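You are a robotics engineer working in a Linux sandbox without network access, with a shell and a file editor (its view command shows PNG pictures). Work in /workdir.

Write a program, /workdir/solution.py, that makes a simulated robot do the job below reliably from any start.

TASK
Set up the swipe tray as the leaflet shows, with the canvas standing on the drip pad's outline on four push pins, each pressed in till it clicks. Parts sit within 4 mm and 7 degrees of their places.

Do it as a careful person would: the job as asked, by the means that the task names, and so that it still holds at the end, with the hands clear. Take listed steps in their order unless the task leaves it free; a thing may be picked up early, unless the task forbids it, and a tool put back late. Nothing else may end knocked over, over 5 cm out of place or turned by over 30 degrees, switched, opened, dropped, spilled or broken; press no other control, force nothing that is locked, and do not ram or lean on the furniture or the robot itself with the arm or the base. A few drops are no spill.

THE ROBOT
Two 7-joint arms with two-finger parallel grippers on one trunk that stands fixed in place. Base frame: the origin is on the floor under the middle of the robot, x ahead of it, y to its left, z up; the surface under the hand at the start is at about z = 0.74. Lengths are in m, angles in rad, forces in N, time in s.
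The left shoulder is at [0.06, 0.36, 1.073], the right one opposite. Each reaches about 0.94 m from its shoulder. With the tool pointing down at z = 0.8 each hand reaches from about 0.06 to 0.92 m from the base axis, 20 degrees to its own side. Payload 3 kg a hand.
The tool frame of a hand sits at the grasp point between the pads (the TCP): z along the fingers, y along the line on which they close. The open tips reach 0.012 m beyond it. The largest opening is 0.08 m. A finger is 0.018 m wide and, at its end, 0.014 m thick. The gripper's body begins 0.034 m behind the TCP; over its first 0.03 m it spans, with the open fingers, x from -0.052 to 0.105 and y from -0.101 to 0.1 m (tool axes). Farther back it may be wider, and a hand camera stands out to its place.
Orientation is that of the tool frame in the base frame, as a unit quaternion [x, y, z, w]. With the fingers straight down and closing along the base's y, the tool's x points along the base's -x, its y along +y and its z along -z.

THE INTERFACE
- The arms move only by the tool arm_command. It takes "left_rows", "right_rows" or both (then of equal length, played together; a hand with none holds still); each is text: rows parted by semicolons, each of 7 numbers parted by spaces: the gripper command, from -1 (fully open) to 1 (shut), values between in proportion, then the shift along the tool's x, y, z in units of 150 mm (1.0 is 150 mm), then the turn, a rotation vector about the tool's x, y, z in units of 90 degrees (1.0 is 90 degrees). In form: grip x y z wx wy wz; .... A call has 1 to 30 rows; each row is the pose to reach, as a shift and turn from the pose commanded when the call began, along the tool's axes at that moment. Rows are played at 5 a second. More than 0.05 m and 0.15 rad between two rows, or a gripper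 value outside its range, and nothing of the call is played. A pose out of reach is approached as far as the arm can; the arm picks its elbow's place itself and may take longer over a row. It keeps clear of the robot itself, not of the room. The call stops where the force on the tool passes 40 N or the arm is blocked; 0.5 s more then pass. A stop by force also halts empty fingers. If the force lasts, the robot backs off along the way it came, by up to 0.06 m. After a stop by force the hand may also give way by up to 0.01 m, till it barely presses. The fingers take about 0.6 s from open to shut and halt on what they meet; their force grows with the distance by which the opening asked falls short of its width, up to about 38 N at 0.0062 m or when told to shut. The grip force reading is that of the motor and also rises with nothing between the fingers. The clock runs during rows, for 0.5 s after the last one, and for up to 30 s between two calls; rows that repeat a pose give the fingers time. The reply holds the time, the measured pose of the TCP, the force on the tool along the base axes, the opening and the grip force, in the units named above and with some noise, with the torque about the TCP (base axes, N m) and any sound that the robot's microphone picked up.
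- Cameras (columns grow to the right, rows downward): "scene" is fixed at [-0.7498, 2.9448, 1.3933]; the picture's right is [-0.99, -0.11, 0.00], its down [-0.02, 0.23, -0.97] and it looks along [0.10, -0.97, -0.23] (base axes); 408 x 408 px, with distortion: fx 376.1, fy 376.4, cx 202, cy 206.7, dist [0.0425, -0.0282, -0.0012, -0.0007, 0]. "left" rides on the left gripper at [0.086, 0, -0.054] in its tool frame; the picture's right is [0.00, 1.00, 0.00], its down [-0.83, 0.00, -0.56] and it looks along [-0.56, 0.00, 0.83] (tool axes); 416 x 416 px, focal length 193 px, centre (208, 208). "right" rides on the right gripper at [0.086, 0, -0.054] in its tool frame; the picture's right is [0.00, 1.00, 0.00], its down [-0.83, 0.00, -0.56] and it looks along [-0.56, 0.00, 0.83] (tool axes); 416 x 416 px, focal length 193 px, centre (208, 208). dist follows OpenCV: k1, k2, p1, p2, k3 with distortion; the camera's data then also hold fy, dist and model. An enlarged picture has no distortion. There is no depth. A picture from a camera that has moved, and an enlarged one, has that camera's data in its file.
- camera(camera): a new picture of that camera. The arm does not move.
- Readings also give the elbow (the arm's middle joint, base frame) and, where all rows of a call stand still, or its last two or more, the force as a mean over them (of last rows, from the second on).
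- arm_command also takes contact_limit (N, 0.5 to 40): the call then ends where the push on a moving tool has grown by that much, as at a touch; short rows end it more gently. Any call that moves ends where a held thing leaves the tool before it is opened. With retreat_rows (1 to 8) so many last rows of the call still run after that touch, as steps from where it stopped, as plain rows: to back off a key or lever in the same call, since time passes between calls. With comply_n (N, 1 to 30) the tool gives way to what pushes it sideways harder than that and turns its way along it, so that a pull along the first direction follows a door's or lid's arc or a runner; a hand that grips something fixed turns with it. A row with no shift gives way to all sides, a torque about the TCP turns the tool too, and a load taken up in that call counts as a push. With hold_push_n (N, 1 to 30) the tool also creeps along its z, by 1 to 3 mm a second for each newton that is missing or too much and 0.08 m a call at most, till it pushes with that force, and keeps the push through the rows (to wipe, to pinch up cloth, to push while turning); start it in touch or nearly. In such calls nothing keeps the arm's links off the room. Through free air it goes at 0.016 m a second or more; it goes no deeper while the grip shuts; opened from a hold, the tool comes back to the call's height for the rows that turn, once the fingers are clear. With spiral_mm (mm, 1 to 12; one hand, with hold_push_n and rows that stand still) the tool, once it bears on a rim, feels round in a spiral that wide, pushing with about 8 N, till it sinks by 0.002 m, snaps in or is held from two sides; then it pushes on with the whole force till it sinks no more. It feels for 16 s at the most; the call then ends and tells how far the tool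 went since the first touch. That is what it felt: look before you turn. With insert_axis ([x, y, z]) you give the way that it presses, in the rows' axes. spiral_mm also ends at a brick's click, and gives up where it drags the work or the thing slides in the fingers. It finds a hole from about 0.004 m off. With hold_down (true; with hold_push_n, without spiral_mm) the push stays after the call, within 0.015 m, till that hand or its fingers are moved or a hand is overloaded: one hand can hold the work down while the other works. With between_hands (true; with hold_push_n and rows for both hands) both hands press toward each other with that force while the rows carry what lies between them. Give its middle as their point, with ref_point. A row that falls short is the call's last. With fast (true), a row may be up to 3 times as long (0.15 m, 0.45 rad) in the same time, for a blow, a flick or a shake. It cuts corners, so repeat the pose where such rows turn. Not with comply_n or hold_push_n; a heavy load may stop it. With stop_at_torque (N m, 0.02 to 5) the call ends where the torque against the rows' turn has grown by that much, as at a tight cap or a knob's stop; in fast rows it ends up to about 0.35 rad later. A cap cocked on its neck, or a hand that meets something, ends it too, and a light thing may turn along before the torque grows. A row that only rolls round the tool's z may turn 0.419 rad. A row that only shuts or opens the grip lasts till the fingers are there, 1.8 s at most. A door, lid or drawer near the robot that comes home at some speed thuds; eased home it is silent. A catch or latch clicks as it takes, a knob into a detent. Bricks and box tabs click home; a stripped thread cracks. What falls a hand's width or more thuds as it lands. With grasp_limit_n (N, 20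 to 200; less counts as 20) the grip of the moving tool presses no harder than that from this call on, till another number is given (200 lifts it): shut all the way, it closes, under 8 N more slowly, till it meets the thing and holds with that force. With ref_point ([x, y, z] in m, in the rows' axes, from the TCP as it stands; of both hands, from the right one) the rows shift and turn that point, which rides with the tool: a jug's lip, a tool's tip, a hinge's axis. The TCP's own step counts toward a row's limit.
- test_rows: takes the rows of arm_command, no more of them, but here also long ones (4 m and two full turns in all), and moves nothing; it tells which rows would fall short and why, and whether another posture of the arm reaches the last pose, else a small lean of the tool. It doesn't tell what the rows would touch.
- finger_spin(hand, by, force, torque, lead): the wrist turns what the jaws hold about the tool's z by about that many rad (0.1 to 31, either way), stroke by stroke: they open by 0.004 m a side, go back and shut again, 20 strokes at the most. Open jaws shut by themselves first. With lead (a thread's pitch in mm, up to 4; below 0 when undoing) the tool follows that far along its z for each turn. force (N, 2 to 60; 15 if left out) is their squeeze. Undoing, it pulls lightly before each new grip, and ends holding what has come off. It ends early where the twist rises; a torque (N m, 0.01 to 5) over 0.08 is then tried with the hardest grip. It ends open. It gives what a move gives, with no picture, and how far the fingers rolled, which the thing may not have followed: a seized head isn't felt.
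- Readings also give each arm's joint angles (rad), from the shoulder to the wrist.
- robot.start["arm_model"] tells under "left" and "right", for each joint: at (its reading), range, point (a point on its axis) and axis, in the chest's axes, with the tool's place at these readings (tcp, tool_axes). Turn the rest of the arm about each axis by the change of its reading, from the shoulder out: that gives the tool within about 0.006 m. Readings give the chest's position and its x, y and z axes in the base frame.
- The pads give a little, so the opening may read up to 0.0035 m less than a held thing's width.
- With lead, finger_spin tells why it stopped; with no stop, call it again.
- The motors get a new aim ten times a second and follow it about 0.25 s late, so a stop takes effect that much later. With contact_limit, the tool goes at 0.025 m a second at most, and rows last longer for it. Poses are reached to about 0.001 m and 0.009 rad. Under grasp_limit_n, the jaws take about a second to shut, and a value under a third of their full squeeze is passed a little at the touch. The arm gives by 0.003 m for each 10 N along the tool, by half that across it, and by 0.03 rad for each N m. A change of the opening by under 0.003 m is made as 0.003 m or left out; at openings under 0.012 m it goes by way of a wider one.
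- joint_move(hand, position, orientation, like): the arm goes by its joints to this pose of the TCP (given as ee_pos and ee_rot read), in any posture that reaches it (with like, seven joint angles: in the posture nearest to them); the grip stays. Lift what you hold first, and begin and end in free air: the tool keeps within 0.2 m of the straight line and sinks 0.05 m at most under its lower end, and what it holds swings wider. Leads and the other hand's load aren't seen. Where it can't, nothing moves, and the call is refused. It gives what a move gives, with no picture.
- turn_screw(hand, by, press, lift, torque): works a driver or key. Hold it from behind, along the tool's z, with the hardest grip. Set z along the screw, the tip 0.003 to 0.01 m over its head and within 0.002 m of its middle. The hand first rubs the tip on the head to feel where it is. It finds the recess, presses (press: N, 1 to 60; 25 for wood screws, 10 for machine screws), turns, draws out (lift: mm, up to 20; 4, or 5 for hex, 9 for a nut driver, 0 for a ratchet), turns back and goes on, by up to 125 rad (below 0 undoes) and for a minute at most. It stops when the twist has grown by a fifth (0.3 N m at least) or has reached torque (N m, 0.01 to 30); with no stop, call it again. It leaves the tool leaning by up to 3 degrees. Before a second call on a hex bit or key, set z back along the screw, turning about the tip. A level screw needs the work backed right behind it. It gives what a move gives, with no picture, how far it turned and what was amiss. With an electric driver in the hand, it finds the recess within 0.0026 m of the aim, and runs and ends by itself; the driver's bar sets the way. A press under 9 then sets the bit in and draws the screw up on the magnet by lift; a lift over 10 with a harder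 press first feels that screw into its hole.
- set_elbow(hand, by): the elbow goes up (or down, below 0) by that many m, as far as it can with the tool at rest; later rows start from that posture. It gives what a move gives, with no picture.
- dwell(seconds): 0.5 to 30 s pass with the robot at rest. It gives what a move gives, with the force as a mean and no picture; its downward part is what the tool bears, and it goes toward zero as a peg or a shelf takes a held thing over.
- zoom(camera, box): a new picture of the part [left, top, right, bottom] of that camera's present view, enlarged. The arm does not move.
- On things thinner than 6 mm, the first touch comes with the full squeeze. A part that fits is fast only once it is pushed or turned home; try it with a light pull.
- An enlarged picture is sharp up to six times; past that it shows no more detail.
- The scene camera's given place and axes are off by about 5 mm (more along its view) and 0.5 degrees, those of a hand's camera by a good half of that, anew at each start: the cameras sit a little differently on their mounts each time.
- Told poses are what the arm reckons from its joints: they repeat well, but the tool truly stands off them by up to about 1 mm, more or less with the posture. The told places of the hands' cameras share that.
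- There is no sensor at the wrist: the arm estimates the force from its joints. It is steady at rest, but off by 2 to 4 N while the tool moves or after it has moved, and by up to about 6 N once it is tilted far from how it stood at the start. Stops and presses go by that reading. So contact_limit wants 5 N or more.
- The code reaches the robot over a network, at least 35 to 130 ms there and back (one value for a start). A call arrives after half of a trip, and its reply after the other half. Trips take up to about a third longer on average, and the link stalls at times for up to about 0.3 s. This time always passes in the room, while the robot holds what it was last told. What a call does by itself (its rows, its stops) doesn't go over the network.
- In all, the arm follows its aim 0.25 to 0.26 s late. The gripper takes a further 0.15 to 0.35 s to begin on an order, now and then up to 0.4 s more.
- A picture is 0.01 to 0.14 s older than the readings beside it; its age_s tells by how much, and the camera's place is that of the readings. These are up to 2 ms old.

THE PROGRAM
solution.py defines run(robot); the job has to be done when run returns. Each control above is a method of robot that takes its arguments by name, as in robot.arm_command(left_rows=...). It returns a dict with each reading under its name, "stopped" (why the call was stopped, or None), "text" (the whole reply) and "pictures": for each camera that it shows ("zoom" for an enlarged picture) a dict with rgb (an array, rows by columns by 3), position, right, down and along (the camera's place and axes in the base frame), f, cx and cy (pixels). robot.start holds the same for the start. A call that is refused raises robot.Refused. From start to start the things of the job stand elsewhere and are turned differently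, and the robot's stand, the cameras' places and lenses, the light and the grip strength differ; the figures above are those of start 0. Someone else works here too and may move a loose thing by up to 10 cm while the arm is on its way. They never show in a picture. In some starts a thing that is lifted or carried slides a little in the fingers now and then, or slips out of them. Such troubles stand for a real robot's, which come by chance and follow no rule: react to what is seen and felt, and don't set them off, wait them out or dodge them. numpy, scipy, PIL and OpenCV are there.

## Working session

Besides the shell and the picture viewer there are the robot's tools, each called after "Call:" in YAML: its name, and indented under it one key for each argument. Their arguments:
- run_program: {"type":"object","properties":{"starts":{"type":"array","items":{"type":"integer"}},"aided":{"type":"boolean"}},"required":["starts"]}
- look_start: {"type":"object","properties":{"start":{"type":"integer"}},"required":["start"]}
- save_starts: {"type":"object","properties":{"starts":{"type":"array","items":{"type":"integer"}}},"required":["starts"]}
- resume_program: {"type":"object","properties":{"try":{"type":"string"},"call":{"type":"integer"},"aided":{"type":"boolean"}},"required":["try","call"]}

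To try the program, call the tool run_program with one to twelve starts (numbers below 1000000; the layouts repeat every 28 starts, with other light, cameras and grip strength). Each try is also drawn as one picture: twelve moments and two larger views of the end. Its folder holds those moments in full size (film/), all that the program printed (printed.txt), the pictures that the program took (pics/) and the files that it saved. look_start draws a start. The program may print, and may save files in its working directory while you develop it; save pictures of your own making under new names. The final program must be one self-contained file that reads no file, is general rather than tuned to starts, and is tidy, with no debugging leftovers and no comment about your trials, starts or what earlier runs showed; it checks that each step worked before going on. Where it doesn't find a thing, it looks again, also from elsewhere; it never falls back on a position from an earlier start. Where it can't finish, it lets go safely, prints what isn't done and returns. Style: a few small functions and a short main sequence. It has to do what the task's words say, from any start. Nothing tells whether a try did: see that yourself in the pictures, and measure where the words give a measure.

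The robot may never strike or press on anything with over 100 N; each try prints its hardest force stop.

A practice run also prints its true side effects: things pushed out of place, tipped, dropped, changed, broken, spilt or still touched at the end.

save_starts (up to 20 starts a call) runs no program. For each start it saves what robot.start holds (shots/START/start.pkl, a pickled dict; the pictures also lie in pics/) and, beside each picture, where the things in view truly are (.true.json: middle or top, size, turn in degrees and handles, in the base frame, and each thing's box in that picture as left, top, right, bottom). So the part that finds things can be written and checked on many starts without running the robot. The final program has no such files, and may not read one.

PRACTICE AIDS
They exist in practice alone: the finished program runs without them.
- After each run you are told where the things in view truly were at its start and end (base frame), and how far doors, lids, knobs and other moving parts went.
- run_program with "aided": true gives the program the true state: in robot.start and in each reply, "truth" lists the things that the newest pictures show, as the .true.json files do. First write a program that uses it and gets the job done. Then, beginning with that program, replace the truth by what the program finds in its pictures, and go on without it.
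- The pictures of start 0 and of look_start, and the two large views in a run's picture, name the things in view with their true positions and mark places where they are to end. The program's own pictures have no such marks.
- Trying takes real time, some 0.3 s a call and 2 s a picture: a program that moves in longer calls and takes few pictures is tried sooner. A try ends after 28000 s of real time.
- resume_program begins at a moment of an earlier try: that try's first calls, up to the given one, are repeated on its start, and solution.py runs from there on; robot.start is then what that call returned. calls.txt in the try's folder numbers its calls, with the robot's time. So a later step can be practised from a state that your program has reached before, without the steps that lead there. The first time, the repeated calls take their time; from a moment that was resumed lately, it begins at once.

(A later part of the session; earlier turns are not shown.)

```bash
cd /workdir && ls dev runs | head -100 && wc -l dev/p*.py && cat dev/p1_core.py dev/p2_shapes.py
```

```text
dev:
b.sh
base.py
cal0.py
census.py
dbg.py
ed.py
ef.py
ev.py
lay.py
layouts.pkl
layouts.py
lg.py
mock.py
p1_core.py
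p2_shapes.py
p3_sight.py
p4_arm.py
p4b_ground.py
p5_things.py
p6_scene.py
p7_handle.py
p8_steps.py
p9_main.py
rs.sh
st.py
stub.py
sv.py
t1.py
t2.py
t3.py
vw.py
x_drop.py
x_once.py

runs:
004_start0
005_start0
006_start0
007_start0
008_start0
008_start5
009_start0
010_start13
011_start13
012_start2
012_start7
013_start2
014_start13
015_start29
015_start33
015_start36
015_start42
015_start45
015_start50
015_start51
015_start52
016_start0
017_start0
018_start0
019_start0
020_start0
021_start0
021_start1
021_start2
022_start0
022_start1
022_start2
022_start3
022_start4
022_start5
024_start3
025_start0
025_start1
025_start2
025_start5
025_start6
025_start7
026_start1
026_start2
026_start5
026_start6
026_start8
026_start9
027_start10
027_start11
027_start12
027_start14
027_start15
027_start16
028_start10
029_start10
030_start10
030_start17
030_start18
030_start19
030_start20
030_start21
031_start22
031_start23
   101 dev/p1_core.py
   127 dev/p2_shapes.py
   301 dev/p3_sight.py
   264 dev/p4_arm.py
    56 dev/p4b_ground.py
   191 dev/p5_things.py
   304 dev/p6_scene.py
   434 dev/p7_handle.py
   258 dev/p8_steps.py
    42 dev/p9_main.py
  2078 total
"""Set up the swipe tray: pins into the canvas, canvas onto the pad, pots, card and stylus."""
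import contextlib
import functools
import itertools
import math

import cv2
import numpy as np
from scipy import ndimage, optimize, spatial
from scipy.spatial.transform import Rotation

X, Y, Z = np.eye(3)
DOWN = np.diag([-1.0, 1.0, -1.0])


# ---------------------------------------------------------------- geometry

class Trouble(Exception):
    """A step went otherwise than planned."""


class OutOfReach(Trouble):
    """An arm cannot get to where it was sent."""


def unit(v):
    v = np.asarray(v, float)
    return v / np.maximum(np.linalg.norm(v, axis=-1, keepdims=True), 1e-12)


def turn(axis, degrees):
    return Rotation.from_rotvec(unit(axis) * np.radians(degrees)).as_matrix()


def angle(a, b):
    return np.degrees(np.arccos(np.clip(unit(a) @ unit(b), -1, 1)))


def pose(position=(0, 0, 0), axes=np.eye(3)):
    matrix = np.eye(4)
    matrix[:3, :3], matrix[:3, 3] = axes, position
    return matrix


def twist(values):
    """The pose given by a shift and a rotation vector."""
    return pose(values[:3], Rotation.from_rotvec(values[3:6]).as_matrix())


def untwist(frame):
    return np.r_[frame[:3, 3], Rotation.from_matrix(frame[:3, :3]).as_rotvec()]


def inverse(frame):
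    return pose(-frame[:3, :3].T @ frame[:3, 3], frame[:3, :3].T)


def apply(frame, points):
    return np.asarray(points, float) @ frame[:3, :3].T + frame[:3, 3]


def shifted(frame, shift):
    return pose(frame[:3, 3] + shift, frame[:3, :3])


def heading(frame):
    return np.degrees(np.arctan2(frame[1, 0], frame[0, 0]))


def apart(first, second, metres, degrees):
    """Whether two frames differ by more than that."""
    off = untwist(inverse(first) @ second)
    return np.linalg.norm(off[:3]) > metres or np.degrees(np.linalg.norm(off[3:])) > degrees


def midway(first, second):
    return first @ twist(untwist(inverse(first) @ second) / 2)


def between(start, end, step=0.04, degrees=7.5):
    """Poses along the straight way from start (left out) to end."""
    way = untwist(inverse(start) @ end)
    count = max(np.linalg.norm(way[:3]) / step, np.degrees(np.linalg.norm(way[3:])) / degrees, 1)
    return [start @ twist(way * part) for part in np.linspace(0, 1, int(np.ceil(count)) + 1)[1:]]


def mm(*values):
    return np.array(values, float) / 1000


def aligning(source, target):
    """The least rotation that takes one direction to another."""
    return Rotation.align_vectors([target], [source])[0].as_matrix()


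def grid(*ranges):
    return np.stack(np.meshgrid(*ranges, indexing="ij"), -1).reshape(-1, len(ranges))


def spaced(low, high, step):
    return np.linspace(low, high, int(np.ceil((high - low) / step - 1e-6)) + 1)


# ---------------------------------------------------------------- shapes (given in mm)

class Block:
    """A box, by its extent along x, y and z."""

    def __init__(self, *spans):
        self.low, self.high = mm(*spans).T

    def holds(self, points):
        return np.all((points > self.low) & (points < self.high), -1)

    def surface(self, step):
        sides = [spaced(low, high, step) for low, high in zip(self.low, self.high)]
        return np.concatenate([grid(*sides[:k], sides[k][[0, -1]], *sides[k + 1:]) for k in range(3)])

    def curves(self, eye):
        ends = list(zip(self.low, self.high))
        lines = [grid(*ends[:k], spaced(*ends[k], 0.004)[1:-1], *ends[k + 1:]) for k in range(3)]
        return np.concatenate(lines), np.repeat(np.eye(3), [len(line) for line in lines], 0)


class Ridge(Block):
    """A box that narrows along x to a ridge at x = 0."""

    def surface(self, step):
        points = super().surface(step)
        points[:, 0] *= 1 - points[:, 2] / self.high[2]
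        return points


class Rounded(Block):
    """A box swollen by a radius, which rounds its edges."""

    def __init__(self, *spans, radius):
        super().__init__(*spans)
        self.radius = radius / 1000

    def holds(self, points, slack=0):
        return np.linalg.norm(points - np.clip(points, self.low, self.high), axis=-1) < self.radius - slack

    def surface(self, step):
        points = super().surface(step)
        return points + self.radius * unit((points >= self.high) * 1.0 - (points <= self.low))

    def curves(self, eye):
        points, tangents = super().curves(eye)
        out = self.radius * unit(np.cross(tangents, points - eye))
        points, tangents = joined((points + out, tangents), (points - out, tangents))
        outside = ~self.holds(points, 1e-6)
        return points[outside], tangents[outside]


class Lathe:
    """A solid of revolution about z, by heights and radii."""

    def __init__(self, *profile, at=(0, 0)):
        self.heights, self.radii = mm(*profile).T
        self.at = mm(*at, 0)

    def holds(self, points):
        points = points - self.at
        return np.hypot(points[..., 0], points[..., 1]) < np.interp(points[..., 2], self.heights, self.radii, -1, -1)

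    def surface(self, step):
        corners = np.c_[np.r_[0, self.radii, 0], np.r_[self.heights[0], self.heights, self.heights[-1]]]
        profile = np.concatenate([a + np.outer(spaced(0, 1, step / (np.linalg.norm(b - a) + 1e-9)), b - a)
                                  for a, b in zip(corners, corners[1:])])
        return self.at + np.concatenate([ring(r, h, int(6.3 * r / step) + 3)[0] for r, h in profile])

    def curves(self, eye):
        """The rims, and the lines along which the flanks turn away from the eye."""
        eye = eye - self.at
        found = [ring(r, h, int(2600 * r)) for r, h in zip(self.radii, self.heights)]
        for h, rise, r, flare in zip(self.heights, np.diff(self.heights), self.radii, np.diff(self.radii)):
            cosine = (r + flare / rise * (eye[2] - h)) / np.hypot(eye[0], eye[1])
            parts = spaced(0, 1, 0.002 / np.hypot(rise, flare))[1:-1, None]
            for sign in (-1, 1) if abs(cosine) < 1 else ():
                bearing = np.arctan2(eye[1], eye[0]) + sign * np.arccos(cosine)
                out = np.array([np.cos(bearing), np.sin(bearing), 0])
                line = flare * out + rise * Z
                found.append((r * out + h * Z + parts * line, unit(line) + 0 * parts))
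        points, tangents = map(np.concatenate, zip(*found))
        return points + self.at, tangents


def ring(radius, height, count, at=(0, 0)):
    """Points on a level circle with their tangents, clockwise from above."""
    bearing = np.linspace(0, 2 * np.pi, count, endpoint=False)
    out = np.c_[np.cos(bearing), np.sin(bearing), 0 * bearing]
    return radius * out + [*at, height], np.cross(out, Z)


def polyline(corners, step=0.008):
    """Points along a line through the corners, with their tangents."""
    sides = [(a + np.outer(spaced(0, 1, step / np.linalg.norm(b - a))[1:-1], b - a), unit(b - a))
             for a, b in zip(corners, corners[1:])]
    return np.concatenate([p for p, _ in sides]), np.concatenate([t + 0 * p for p, t in sides])


def polygon(corners, step):
    return polyline([*corners, corners[0]], step)


def rectangle(xs, ys, height, step=0.008):
    return polygon(mm(*[(xs[i], ys[j], height) for i, j in ((0, 0), (0, 1), (1, 1), (1, 0))]), step)


def joined(*curves):
    return tuple(map(np.concatenate, zip(*curves)))


def skin_of(solids, step):
    return np.concatenate([solid.surface(step) for solid in solids])


def hand_blocks(opening):
    """The gripper in its tool frame: the fingers first, then the body with its cameras."""
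    fingers = []
    for inner, outer, wide, zs in ((0, 15, 9, (-8, 11.3)), (5, 21, 10, (-17, -8)), (10, 26.5, 11, (-37, -17))):
        inner, outer = inner + 500 * opening + 0.01, outer + 500 * opening
        fingers += [Block((-wide, wide), ys, zs) for ys in ((inner, outer), (-outer, -inner))]
    body = [Block((-21, 21), (-104, 104), (-115, -36)), Block((-52, -28), (-17, 17), (-86, -48)),
            Block((20, 80), (-6, 6), (-102, -70)), Block((76, 99), (-14, 14), (-86, -52)),
            Block((99, 111), (-14, 14), (-82, -63)), Lathe((-265, 50), (-110, 46))]
    return fingers, body
```

```bash
cd /workdir && cat dev/p3_sight.py dev/p4_arm.py
```

```text
# ---------------------------------------------------------------- pictures

class View:
    """A picture with its camera, and a mask of what the hand leaves free."""

    def __init__(self, picture, mount, balance=1):
        self.rgb = np.asarray(picture["rgb"] * balance, np.float32)
        axes = np.column_stack([picture[name] for name in ("right", "down", "along")])
        self.told = pose(picture["position"], Rotation.from_matrix(axes).as_matrix())
        self.frame = self.told @ mount
        self.focal = picture["f"]
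        self.centre = np.array([picture["cx"], picture["cy"]]) - 0.5
        self.free = np.ones(self.rgb.shape[:2], np.uint8)
        self.blurred, self.trust, self.screen = {}, 10, None

    @property
    def eye(self):
        return self.frame[:3, 3]

    def pixels(self, points):
        local = (np.asarray(points) - self.eye) @ self.frame[:3, :3]
        return self.centre + self.focal * local[..., :2] / np.maximum(local[..., 2:], 0.002)

    def screened(self, points):
        """Which points lie behind the things on the view's map, if it has one."""
        if not self.screen:
            return np.zeros(len(points), bool)
        rays = points[:, None] + mm(*range(0, 60, 3))[:, None] * unit(self.eye - points)[:, None]
        return np.any(self.screen.height(rays) > np.maximum(rays[..., 2], self.screen.table + 0.014) + 0.002, 1)

    def hide(self, points):
        """Mask the convex outline of these points."""
        cv2.fillConvexPoly(self.free, cv2.convexHull(np.round(self.pixels(points)).astype(np.int32)), 0)
        self.blurred = {}

    def hide_hand(self, tool, opening):
        fingers, body = hand_blocks(opening)
        for block in fingers + body[:1]:
            self.hide(apply(tool, block.surface(1)))

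    def colours(self, points, blur=0):
        """The colours seen at points in the room; NaN where they are hidden or outside."""
        blur = round(2 * blur) / 2
        if blur not in self.blurred:
            image = cv2.GaussianBlur(self.rgb, (0, 0), blur) if blur else self.rgb
            self.blurred[blur] = np.where(self.free[..., None], image, np.float32(np.nan))
        flat = self.pixels(points).reshape(-1, 2).astype(np.float32)
        padded = np.resize(flat, (len(flat) // 2048 + 1, 2048, 2))
        found = cv2.remap(self.blurred[blur], padded, None, cv2.INTER_LINEAR, borderValue=(np.nan,) * 4)
        return found.reshape(-1, 3)[:len(flat)].reshape(np.shape(points))


def share(first, second, floor=25):
    return (first - second) / (first + second + floor)


def green(rgb):
    r, g, b = np.moveaxis(rgb, -1, 0)
    return np.clip(5 * np.minimum(share(g, r) - 0.03, 1.5 * share(g, b)), 0, 1)


def red(rgb):
    r, g, b = np.moveaxis(rgb, -1, 0)
    return np.clip(6 * (share(r, g) - 0.2), 0, 1) * np.clip(3 - 8 * share(g, b), 0, 1)


def purple(rgb):
    r, g, b = np.moveaxis(rgb, -1, 0)
    return np.clip(10 * np.minimum(share(b, g), 2 * share(r, g)), 0, 1)


def painted(paint):
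    """A feature: how much a colour is like this glossy paint, in light or in shade, or under some glare."""
    def likeness(rgb, colour):
        shade = np.clip(rgb @ colour / (colour @ colour), 0.65, 1.35)[..., None] * colour
        spread = 0.03 + np.std(colour) / np.mean(colour) / 3
        return np.exp(-np.sum((rgb - shade) ** 2, -1) / np.sum(shade ** 2, -1) / spread ** 2)

    glaring = np.hypot(paint, 45)
    return lambda rgb: np.maximum(likeness(rgb, paint), 0.8 * likeness(rgb, glaring))


def wooden(rgb):
    return 6 * share(rgb[..., 0], rgb[..., 2])


def bluish(rgb):
    return -wooden(rgb)


def bright(rgb):
    return np.log(rgb.mean(-1) + 10)


def dark(rgb):
    return -bright(rgb)


def edge_of(feature):
    """A cue: the feature is stronger inside an edge than outside."""
    return lambda inner, middle, outer: feature(inner) - feature(outer)


def line_of(feature):
    """A cue: the feature is stronger on a line than on both its sides."""
    return lambda inner, middle, outer: feature(middle) - np.maximum(feature(inner), feature(outer))


def any_edge(inner, middle, outer):
    return 4 * np.linalg.norm(share(inner, outer), axis=-1)


class Model:
    """What a thing looks like: solids whose outline shows by a cue, and marks that show by their own.

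    A hollow thing gives the solids that it truly consists of as its walls."""

    def __init__(self, solids, cue=None, marks=(), walls=None):
        self.solids, self.cue, self.marks = solids, cue, marks
        self.skin, self.shell = skin_of(walls or solids, 0.002), skin_of(solids, 0.005)
        self.hull = self.shell[spatial.ConvexHull(self.shell).vertices]
        self.radius = np.linalg.norm(self.hull, axis=1).max()

    def outline(self, eye):
        """The points of the silhouette with their outward normals, and those of the creases within it."""
        points, tangents = joined(*[solid.curves(eye) for solid in self.solids])
        rays = unit(points - eye)
        normals = unit(np.cross(tangents, rays))
        depths = 2 * self.radius * np.linspace(-1, 1, 41) ** 3
        along = points[:, None] + depths[:, None] * rays[:, None]
        outer, inner = (np.any([solid.holds(along + side * normals[:, None]) for solid in self.solids], 0)
                        for side in (0.0003, -0.0003))
        border = outer.any(1) != inner.any(1)
        crease = ~border & ~(outer & inner)[:, depths < -0.0005].any(1)
        normals = np.where(inner.any(1)[:, None], normals, -normals)
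        return (points[border], normals[border]), (points[crease], normals[crease])

    def edges(self, frame, view, fine=False):
        """For each cue the points to look at, their normals across the line of sight, and its width."""
        eye = apply(inverse(frame), view.eye)
        found = []
        if self.cue:
            border, creases = self.outline(eye)
            found = [(*joined(border, creases), any_edge, 0) if fine else (*border, self.cue, 0)]
        for (points, tangents), cue, width in self.marks if eye[2] > 0 or not self.cue else ():
            found.append((points, unit(np.cross(tangents, points - eye)), cue, width))
        return [(apply(frame, points), normals @ frame[:3, :3].T, cue, width)
                for points, normals, cue, width in found if len(points)]


def trace(view, points, normals, cue, width, reach):
    """How far along each normal the cue is strongest, and how strong it is there (NaN where hidden)."""
    pixel = np.linalg.norm(points.mean(0) - view.eye) / view.focal
    step = max(reach / 16, pixel / 4)
    gap = int(np.ceil(max(width, 1.3 * pixel, reach / 8) / step))
    count = max(int(reach / step), 3)
    offsets = step * np.arange(-count - gap, count + gap + 1)
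    colours = view.colours(points[:, None] + offsets[:, None] * normals[:, None])
    colours = ndimage.convolve1d(colours, np.ones(gap | 1) / (gap | 1), axis=1, mode="nearest")
    response = cue(colours[:, :-2 * gap], colours[:, gap:-gap], colours[:, 2 * gap:])
    hidden = np.isnan(response[:, count - 1:count + 2]).any(1)
    response, offsets = np.nan_to_num(response), offsets[gap:-gap]
    best = (response / (response.max(1, keepdims=True) + 0.3) * (1 - 0.4 * (offsets / reach) ** 2)).argmax(1)
    strength = response[np.arange(len(best)), best]
    near = np.abs(np.arange(len(offsets)) - best[:, None]) <= gap
    weights = near * np.maximum(response - 0.6 * strength[:, None], 0) + 1e-9
    return weights @ offsets / weights.sum(1), np.where(hidden, np.nan, strength)


def observe(model, frame, view, reach):
    """The model's edges in a view: points, normals, how far off they show and how clearly.

    Every fourth point behind a known thing stays in as unseen, or a model would gain by hiding."""
    found = []
    for points, normals, cue, width in model.edges(frame, view, fine=reach < 0.0012):
        offsets, strength = trace(view, points, normals, cue, width, reach)
        screened = view.screened(points)
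        seen = ~np.isnan(strength) & (~screened | (np.arange(len(points)) % 4 == 0))
        weights = np.clip(5 * strength - 0.25, 0, 1) * ~screened
        found.append((points[seen], normals[seen], offsets[seen], weights[seen]))
    return joined(*found)


def levers(points, normals, frame):
    """How far points move along their normals for a small shift and turn of a frame that carries them."""
    return np.c_[normals, np.cross(points - frame[:3, 3], normals)]


def nudged(frame, change):
    return pose(frame[:3, 3] + change[:3], twist(change)[:3, :3] @ frame[:3, :3])


def robust_solve(rows, offsets, weights, scale, stiffness):
    change = np.zeros(rows.shape[1])
    for spread in scale * np.array([2, 1, 0.7, 0.5, 0.4]):
        trust = weights / (1 + ((offsets - rows @ change) / spread) ** 2) ** 2
        change = np.linalg.solve(rows.T @ (rows * trust[:, None]) + np.diag(stiffness), rows.T @ (trust * offsets))
    return change


FREE = np.array([1, 1, 1, 1e-4, 1e-4, 1e-4]) * 0.02
LEVEL = FREE + [0, 0, 0, 1e6, 1e6, 0]
FLAT = LEVEL + [0, 0, 1e6, 0, 0, 0]
STIFF = np.repeat([8, 0.006], 3)
COARSE, FINE = (4, 3, 2, 1.5), (1.1, 1, 0.7)


def fit(model, frame, views, reaches, stiffness=FREE):
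    """Move a model onto its edges in the views; gives its frame and the share of its edges that agree.

    Each view may slip a little against the others, as the arm's told poses do."""
    slips, trusts = np.zeros((len(views), 3)), np.repeat([view.trust for view in views], 3)
    for reach in mm(*reaches):
        found = []
        for own, slip, view in zip(np.eye(len(views)), slips, views):
            points, normals, offsets, weights = observe(model, shifted(frame, slip), view, reach)
            found.append((np.c_[levers(points, normals, frame), np.kron(own, normals)], offsets, weights))
        rows, offsets, weights = joined(*found)
        change = robust_solve(rows, offsets, weights, reach / 2, np.r_[stiffness, trusts])
        frame, slips = nudged(frame, change), slips + change[6:].reshape(-1, 3)
    agree = weights * np.exp(-((offsets - rows @ change) / (0.4 * reach)) ** 2)
    return frame, agree.sum() / max(len(agree), 30)


def slide(model, frame, view, reaches):
    """A flat fit in one far view, rated by a free one, which allows for the camera's own error."""
    frame = fit(model, frame, [view], reaches, FLAT)[0]
    return frame, fit(model, frame, [view], (reaches[-1], 0.85 * reaches[-1]))[1]


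def refit(model, frame, view, reaches):
    """A flat fit in one view, with the agreement in the direction where the edges agree least."""
    frame, agreement = fit(model, frame, [view], reaches, FLAT + STIFF / 4)
    _, normals, offsets, weights = observe(model, frame, view, 0.002)
    facing = (normals @ ring(1, 0, 24)[0].T) ** 2
    return frame, min(agreement, *((weights * (np.abs(offsets) < 0.001)) @ facing + 4) / (facing.sum(0) + 4))


def scores(model, frame, shifts, views, slack):
    """How well the model's edges show within slack of their places, for each shift of its frame."""
    total, count = 0, 1e-9
    for view in views:
        pixel = np.linalg.norm(frame[:3, 3] - view.eye) / view.focal
        for points, normals, cue, width in model.edges(frame, view, fine=slack < 0.0012):
            pick = slice(None, None, int(len(points) * slack / 0.12) + 1)
            spots, across = points[pick] + shifts[:, None], max(width, slack, pixel) * normals[pick]
            response = cue(*view.colours(np.array([spots - across, spots, spots + across]), 0.4 * slack / pixel))
            total = total + np.nansum(np.sqrt(np.clip(response, 0, 1)), 1)
            count = count + np.sum(np.where(np.isnan(response), 0.3, 1), 1)
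    return total / count + np.zeros(len(shifts))


def search(model, frames, shifts, views, slack):
    """Each frame at its best shift, the best of them first."""
    tables = [scores(model, frame, shifts, views, slack) for frame in frames]
    order = np.argsort([-table.max() for table in tables])
    return [shifted(frames[k], shifts[tables[k].argmax()]) for k in order]


def cube(step, count, depth=None):
    """Shifts on a lattice of step mm, count steps to each side."""
    depth = count if depth is None else depth
    return grid(*[np.arange(-n, n + 1) * step / 1000 for n in (count, count, depth)])


def turned(frame, yaws):
    return [pose(frame[:3, 3], turn(Z, yaw) @ frame[:3, :3]) for yaw in yaws]


def best_of(fits):
    return max(fits, key=lambda found: found[1])


def settle(model, frame, views):
    """A fit close to a frame: a stiff one, or one that leaves room to lean."""
    return best_of([fit(model, frame, views, COARSE[2:] + FINE, STIFF), fit(model, frame, views, COARSE + FINE, STIFF / 8)])


def polish(model, frame, views, stiffness=FREE):
    """A fine fit that also tries the near neighbours of a frame, since edges that lie close are easily mistaken."""
    best = fit(model, frame, views, FINE, stiffness)
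    loose = np.diag(stiffness < 1)[3:][stiffness[3:] < 1] * 0.002 / model.radius
    shifts = cube(1.2, 3, 3 * (stiffness[2] < 1))
    for _ in range(3):
        frames = [nudged(best[0], change) for change in (np.zeros(6), *loose, *-loose)]
        starts = search(model, frames, shifts, views, 0.001)[:3]
        rival = best_of(fit(model, start, views, FINE, stiffness) for start in starts)
        if rival[1] < best[1] + 0.01:
            break
        best = rival
    return best


def locate(model, frames, shifts, views, stiffness=FREE):
    """The best fit from these frames and shifts, and its agreement. The first frame and level shifts get their chance."""
    starts = [frames[0], *search(model, frames, shifts[shifts[:, 2] == 0], views, 0.003)[:4],
              *search(model, frames, shifts, views, 0.003)[:5]]
    fits = sorted((fit(model, start, views, COARSE + FINE, stiffness) for start in starts), key=lambda found: -found[1])
    return best_of(polish(model, frame, views, stiffness) for frame, _ in fits[:2])


# ---------------------------------------------------------------- the arms

HIGH_POSTURE = np.array([0, 0, 0, 1.9, 0, 1.2, 0])


class Chain:
    """The kinematics of one arm, for many postures at once."""

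    def __init__(self, model, chest):
        self.zero = np.array(model["at"])
        self.low, self.high = np.array(model["range"]).T
        self.low[3] = 0.55
        self.points = np.array(model["point"]) + chest
        self.axes = unit(model["axis"])
        axes = Rotation.from_matrix(np.array(model["tool_axes"]).T).as_matrix()
        self.tool = pose(np.array(model["tcp"]) + chest, axes)

    def forward(self, postures):
        """The tool's poses, and a point on each joint's axis with that axis."""
        frame = np.tile(np.eye(4), (len(postures), 1, 1))
        points, axes = [], []
        for point, axis, by in zip(self.points, self.axes, (postures - self.zero).T):
            points.append(frame[:, :3, :3] @ point + frame[:, :3, 3])
            axes.append(frame[:, :3, :3] @ axis)
            cross = np.cross(np.eye(3), axis)
            joint = np.tile(np.eye(4), (len(postures), 1, 1))
            joint[:, :3, :3] += np.sin(by)[:, None, None] * cross + (1 - np.cos(by))[:, None, None] * (cross @ cross)
            joint[:, :3, 3] = point - joint[:, :3, :3] @ point
            frame = frame @ joint
        return frame @ self.tool, np.stack(points, 1), np.stack(axes, 1)

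    def solve(self, goals, seeds, steps=40):
        """Postures for the goal poses, found from the seeds, and whether each reaches its goal."""
        postures = np.array(seeds, float)
        middle, half = (self.low + self.high) / 2, (self.high - self.low) / 2
        for left in range(steps, -1, -1):
            tools, points, axes = self.forward(postures)
            spin = Rotation.from_matrix(goals[..., :3, :3] @ tools[:, :3, :3].transpose(0, 2, 1)).as_rotvec()
            error = np.concatenate([goals[..., :3, 3] - tools[:, :3, 3], 0.3 * spin], 1)
            if not left:
                return postures, np.linalg.norm(error, axis=1) < 0.001
            jacobian = np.concatenate([np.cross(axes, tools[:, None, :3, 3] - points), 0.3 * axes], 2)
            ease = -0.25 * ((postures - middle) / half) ** 7 * (left > 3)
            error -= np.einsum("nji,nj->ni", jacobian, ease)
            weights = np.linalg.solve(jacobian.transpose(0, 2, 1) @ jacobian + 2e-4 * np.eye(6), error[..., None])
            change = (jacobian @ weights)[..., 0] + ease
            change /= np.maximum(1, np.abs(change).max(1, keepdims=True) / 0.35)
            postures = np.clip(postures + change, self.low + 0.08, self.high - 0.08)


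class Arm:
    """One arm with its gripper and camera, moved in base coordinates."""

    def __init__(self, robot, side):
        self.robot, self.side, self.sign = robot, side, 1 if side == "left" else -1
        self.chain = Chain(robot.start["arm_model"][side], np.array(robot.start["chest position"]))
        self.mount, self.balance = np.eye(4), 1
        self.opening = 0.08
        self.held = self.hold = self.dropped = None
        self.clicked = False
        self.read(robot.start)
        self.camera = inverse(self.tool) @ View(robot.start["pictures"][side], self.mount).told

    def read(self, reply):
        self.clicked |= "snap" in reply["text"] or "click" in reply["text"]
        axes = Rotation.from_quat(reply[self.side + "_ee_rot"]).as_matrix()
        self.tool = pose(reply[self.side + "_ee_pos"], axes)
        self.width = reply[self.side + "_grip_width"]
        self.force = np.array(reply[self.side + "_wrist_force"])
        self.posture = np.array(reply[self.side + "_joint angles"])
        if self.held:
            self.held.frame = self.tool @ self.hold
            if self.width < 0.002 or "left the tool" in reply["text"]:
                note('SLIP', self.held.name, self.held.frame, self.tool)
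                self.dropped, self.held = self.held, None
                raise Trouble(f"the {self.dropped.name} has slipped out")
        return reply["stopped"]

    def rows(self, poses, openings=None):
        openings = [self.opening] * len(poses) if openings is None else openings
        scale = np.repeat([0.15, np.pi / 2], 3)
        rows = [[1 - opening / 0.04, *(untwist(inverse(self.tool) @ frame) / scale)]
                for frame, opening in zip(poses, openings)]
        return "; ".join(" ".join(f"{value:.5f}" for value in row) for row in rows)

    def play(self, poses, openings=None, **options):
        """Run through the poses; tells why the arm was stopped, if it was."""
        openings = [self.opening] * len(poses) if openings is None else openings
        for first in range(0, len(poses), 30):
            part = slice(first, first + 30)
            rows = self.rows(poses[part], openings[part])
            self.opening = openings[part][-1]
            stopped = self.read(self.robot.arm_command(**{self.side + "_rows": rows}, **options))
            if stopped:
                return stopped
        return None

    def move(self, goal, step=0.04, **options):
        return self.play(between(self.tool, goal, step), **options)

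    def grip(self, opening, **options):
        self.play([self.tool], [opening], **options)
        return self.width

    def take(self, thing, frame):
        """Note that a thing rides in the fingers, now at that frame."""
        self.held, self.hold, thing.frame = thing, inverse(self.tool) @ frame, frame

    def swing(self, goal, posture, halvings=2):
        """Go by the joints to a pose in that posture; a way that is refused is tried in halves."""
        quaternion = Rotation.from_matrix(goal[:3, :3]).as_quat()
        try:
            self.read(self.robot.joint_move(hand=self.side, position=goal[:3, 3].tolist(),
                                            orientation=quaternion.tolist(), like=posture.tolist()))
        except self.robot.Refused:
            if not halvings:
                return self.reach(goal, metres=0.02)
            half = (self.posture + posture) / 2
            self.swing(self.chain.forward(half[None])[0][0], half, halvings - 1)
            self.swing(goal, posture, halvings - 1)

    def zoom(self, point, radius):
        """An enlarged picture of a ball round a point."""
        local = apply(inverse(self.tool @ self.camera @ self.mount), point)
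        depth = max(local[2], 0.02)
        half = int(np.clip(193 * radius * np.linalg.norm(local) / depth ** 2, 35, 208))
        u, v = np.clip(208 + 193 * local[:2] / depth, half, 416 - half).astype(int).tolist()
        reply = self.robot.zoom(camera=self.side, box=[u - half, v - half, u + half, v + half])
        view = View(reply["pictures"]["zoom"], self.mount, self.balance)
        view.hide_hand(self.tool, self.width)
        return view

    def aimed(self, point, distance, yaw, lean):
        """The tool's pose that sees a point clear of the fingers, the line of sight leaning by lean."""
        axes = turn(Z, yaw) @ turn(Y, 17 - lean) @ DOWN
        sight = turn(Z, yaw) @ turn(Y, -lean) @ -Z
        return pose(point - distance * sight - axes @ self.camera[:3, 3], axes)

    def postures(self, goals, ground):
        """The easiest posture for each goal and its cost, which is endless where there is none."""
        seeds = np.array([self.posture] + [[0, 0, 0, 2, 0, 1, roll] for roll in (-2.6, -0.8, 1)])
        found, reached = self.chain.solve(np.repeat(goals, len(seeds), 0), np.tile(seeds, (len(goals), 1)))
        strain = (2 * found - self.chain.low - self.chain.high) / (self.chain.high - self.chain.low)
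        costs = 2 * (strain ** 12).sum(1) + 0.3 * (found[:, [2, 4]] ** 2).sum(1) ** 0.5
        costs += 0.1 * np.linalg.norm(found - self.posture, axis=1)
        costs = np.where(reached & ground.clears(self.links(found), 8, 0.008), costs, np.inf).reshape(len(goals), -1)
        return found.reshape(len(goals), -1, 7)[np.arange(len(goals)), costs.argmin(1)], costs.min(1)

    def links(self, postures):
        """Points round the forearm and the wrist."""
        joints = self.chain.forward(postures)[1]
        centres = np.linspace(joints[:, 3], joints[:, 4], 6, axis=1)
        ball = 0.07 * unit(grid(*[(-1, 0, 1)] * 3))
        return (centres[:, :, None] + ball).reshape(len(postures), -1, 3)

    def bulk(self):
        """Points all over the hand and what it holds."""
        load = apply(self.hold, self.held.model.shell) if self.held else np.zeros((0, 3))
        return np.concatenate([*hand_points(round(self.width, 2)), load])

    def go(self, goals, ground, efforts=0):
        """Travel to the handiest of the goals."""
        goals = np.array(goals)
        postures, costs = self.postures(goals, ground)
        costs = np.where(ground.clears(carried(goals, self.bulk()), 2, 0), costs + efforts, np.inf)
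        if not np.isfinite(costs.min()):
            raise OutOfReach(f"the {self.side} arm does not reach that far")
        self.travel(goals[costs.argmin()], postures[costs.argmin()], ground)

    def crossing(self, ends, postures, ground):
        """The two ends of a way, raised until the arm can swing between them over all things; None if it cannot."""
        ends, postures = np.array(ends), np.array(postures)
        for level in ends[:, 2, 3].min() + mm(0, 20, 45, 80, 130, 190, 260, 340):
            raised = np.array([shifted(end, max(level - end[2, 3], 0) * Z) for end in ends])
            found, reached = self.chain.solve(raised, postures)
            reached &= raised[:, 2, 3] > ends[:, 2, 3]
            ends[reached], postures[reached] = raised[reached], found[reached]
            way = np.linspace(*postures, 40)
            swept = np.concatenate([carried(self.chain.forward(way)[0], self.bulk()), self.links(way)], 1)
            if ground.clears(swept, 16, 0.016).all():
                return ends, postures[1]
        return None

    def travel(self, goal, posture, ground):
        """Go to the goal over the top of all things: up, across by the joints, and down."""
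        for halts in ([], [HIGH_POSTURE]):
            postures = np.array([self.posture, *halts, posture])
            ends = [self.tool, *self.chain.forward(postures)[0][1:-1], goal]
            legs = [self.crossing(ends[k:k + 2], postures[k:k + 2], ground) for k in range(len(ends) - 1)]
            if all(legs):
                break
        else:
            raise OutOfReach(f"the {self.side} arm finds no free way")
        for (start, end), posture in legs:
            self.reach(start, metres=0.02)
            self.swing(end, posture)
        self.reach(goal)

    def skimming(self, tools, ground):
        """The heights at which these poses let the hand and its load pass closely over all things."""
        points = carried(tools, self.bulk())
        return tools[:, 2, 3] + (ground.height(points, 8) - points[..., 2]).max(1) + 0.008 + self.held.model.radius / 10

    def hovering(self, tool, ground):
        return shifted(tool, (self.skimming(tool[None], ground)[0] - tool[2, 3]) * Z)

    def low_way(self, goal, posture, ground, via):
        """The harm that a fall could do on a low way by a via point, and the way's poses and rough postures."""
        corners = np.array([self.tool[:3, 3], via, goal[:3, 3]])
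        marks = np.r_[0, np.cumsum(np.linalg.norm(np.diff(corners, axis=0), axis=1) + 1e-6)]
        spins = Rotation.from_matrix(self.chain.forward(np.linspace(self.posture, posture, 11))[0][:, :3, :3])
        count = int(max(marks[-1] / 0.01, 160 * (spins[:-1].inv() * spins[1:]).magnitude().max())) + 2
        postures = np.linspace(self.posture, posture, count)
        tools = self.chain.forward(postures)[0]
        tools[0], tools[-1] = self.tool, goal
        tools[:, :3, 3] = np.transpose([np.interp(np.linspace(0, marks[-1], count), marks, along) for along in corners.T])
        ramps = 0.008 * np.maximum(np.abs(np.arange(count) - np.arange(count)[:, None]) - 1, 0)
        tools[:, 2, 3] = (self.skimming(tools, ground) - ramps).max(1)
        load = carried(tools @ self.hold, self.held.model.hull)
        falls = load[..., 2].min(1) - ground.height(load).mean(1)
        brink = np.exp(-np.maximum(load[..., 0].mean(1) - ground.edge, 0) / 0.06)
        return np.sum((falls + 0.01) ** 2 * (1 + 5 * brink)) + 0.01 * marks[-1], tools, postures

    def low_route(self, goal, posture, ground):
        """Poses along the least harmful low way that the arm can follow; none if there is no such way."""
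        start, way = self.tool[:3, 3], goal[:3, 3] - self.tool[:3, 3]
        vias = [start + part * way + aside * unit(np.cross(way, Z))
                for part, aside in grid((0.2, 0.5, 0.8), mm(*range(-160, 161, 40)))]
        ways = sorted((self.low_way(goal, posture, ground, via) for via in vias), key=lambda found: found[0])
        for _, tools, postures in ways[:8]:
            postures, reached = self.chain.solve(tools, postures, steps=15)
            if reached.all() and ground.clears(self.links(postures), 8, 0.008).all():
                return [tools[0], *tools[2:-1:2], tools[-1]]
        return []

    def carry(self, goal, posture, ground):
        """Take the load to just above its goal, low over the table and away from its edge, where a fall does least.

        Where it catches on something, it goes on higher up."""
        for rise in mm(0, 15, 30, 50):
            halts = [*self.low_route(goal, posture, ground), self.hovering(goal, ground)]
            halts = [shifted(halt, rise * Z) for halt in halts]
            note('carry', len(halts), rise, np.array([halts[0][2, 3], goal[2, 3], halts[-1][2, 3]]))
            if len(halts) > 1:
                self.reach(halts[0])
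            rows = [row for pair in zip(halts, halts[1:]) for row in between(*pair, degrees=8.4)]
            if not self.play(rows, contact_limit=9):
                break
            note('SNAG', self.held.name, self.tool, self.force / 1000)
        else:
            raise Trouble(f"the {self.side} hand has met something on its way")
        if apart(self.tool, halts[-1], 0.01, 5):
            note('carry by joints', self.tool, halts[-1])
            self.travel(halts[-1], posture, ground)

    def reach(self, goal, metres=0.003, **options):
        """Move straight to the goal, which has to be reached."""
        for _ in range(2):
            if apart(self.tool, goal, 0.002, 0.9) and self.move(goal, **options):
                break
        if apart(self.tool, goal, metres, 750 * metres):
            raise Trouble(f"the {self.side} hand was held up")
```

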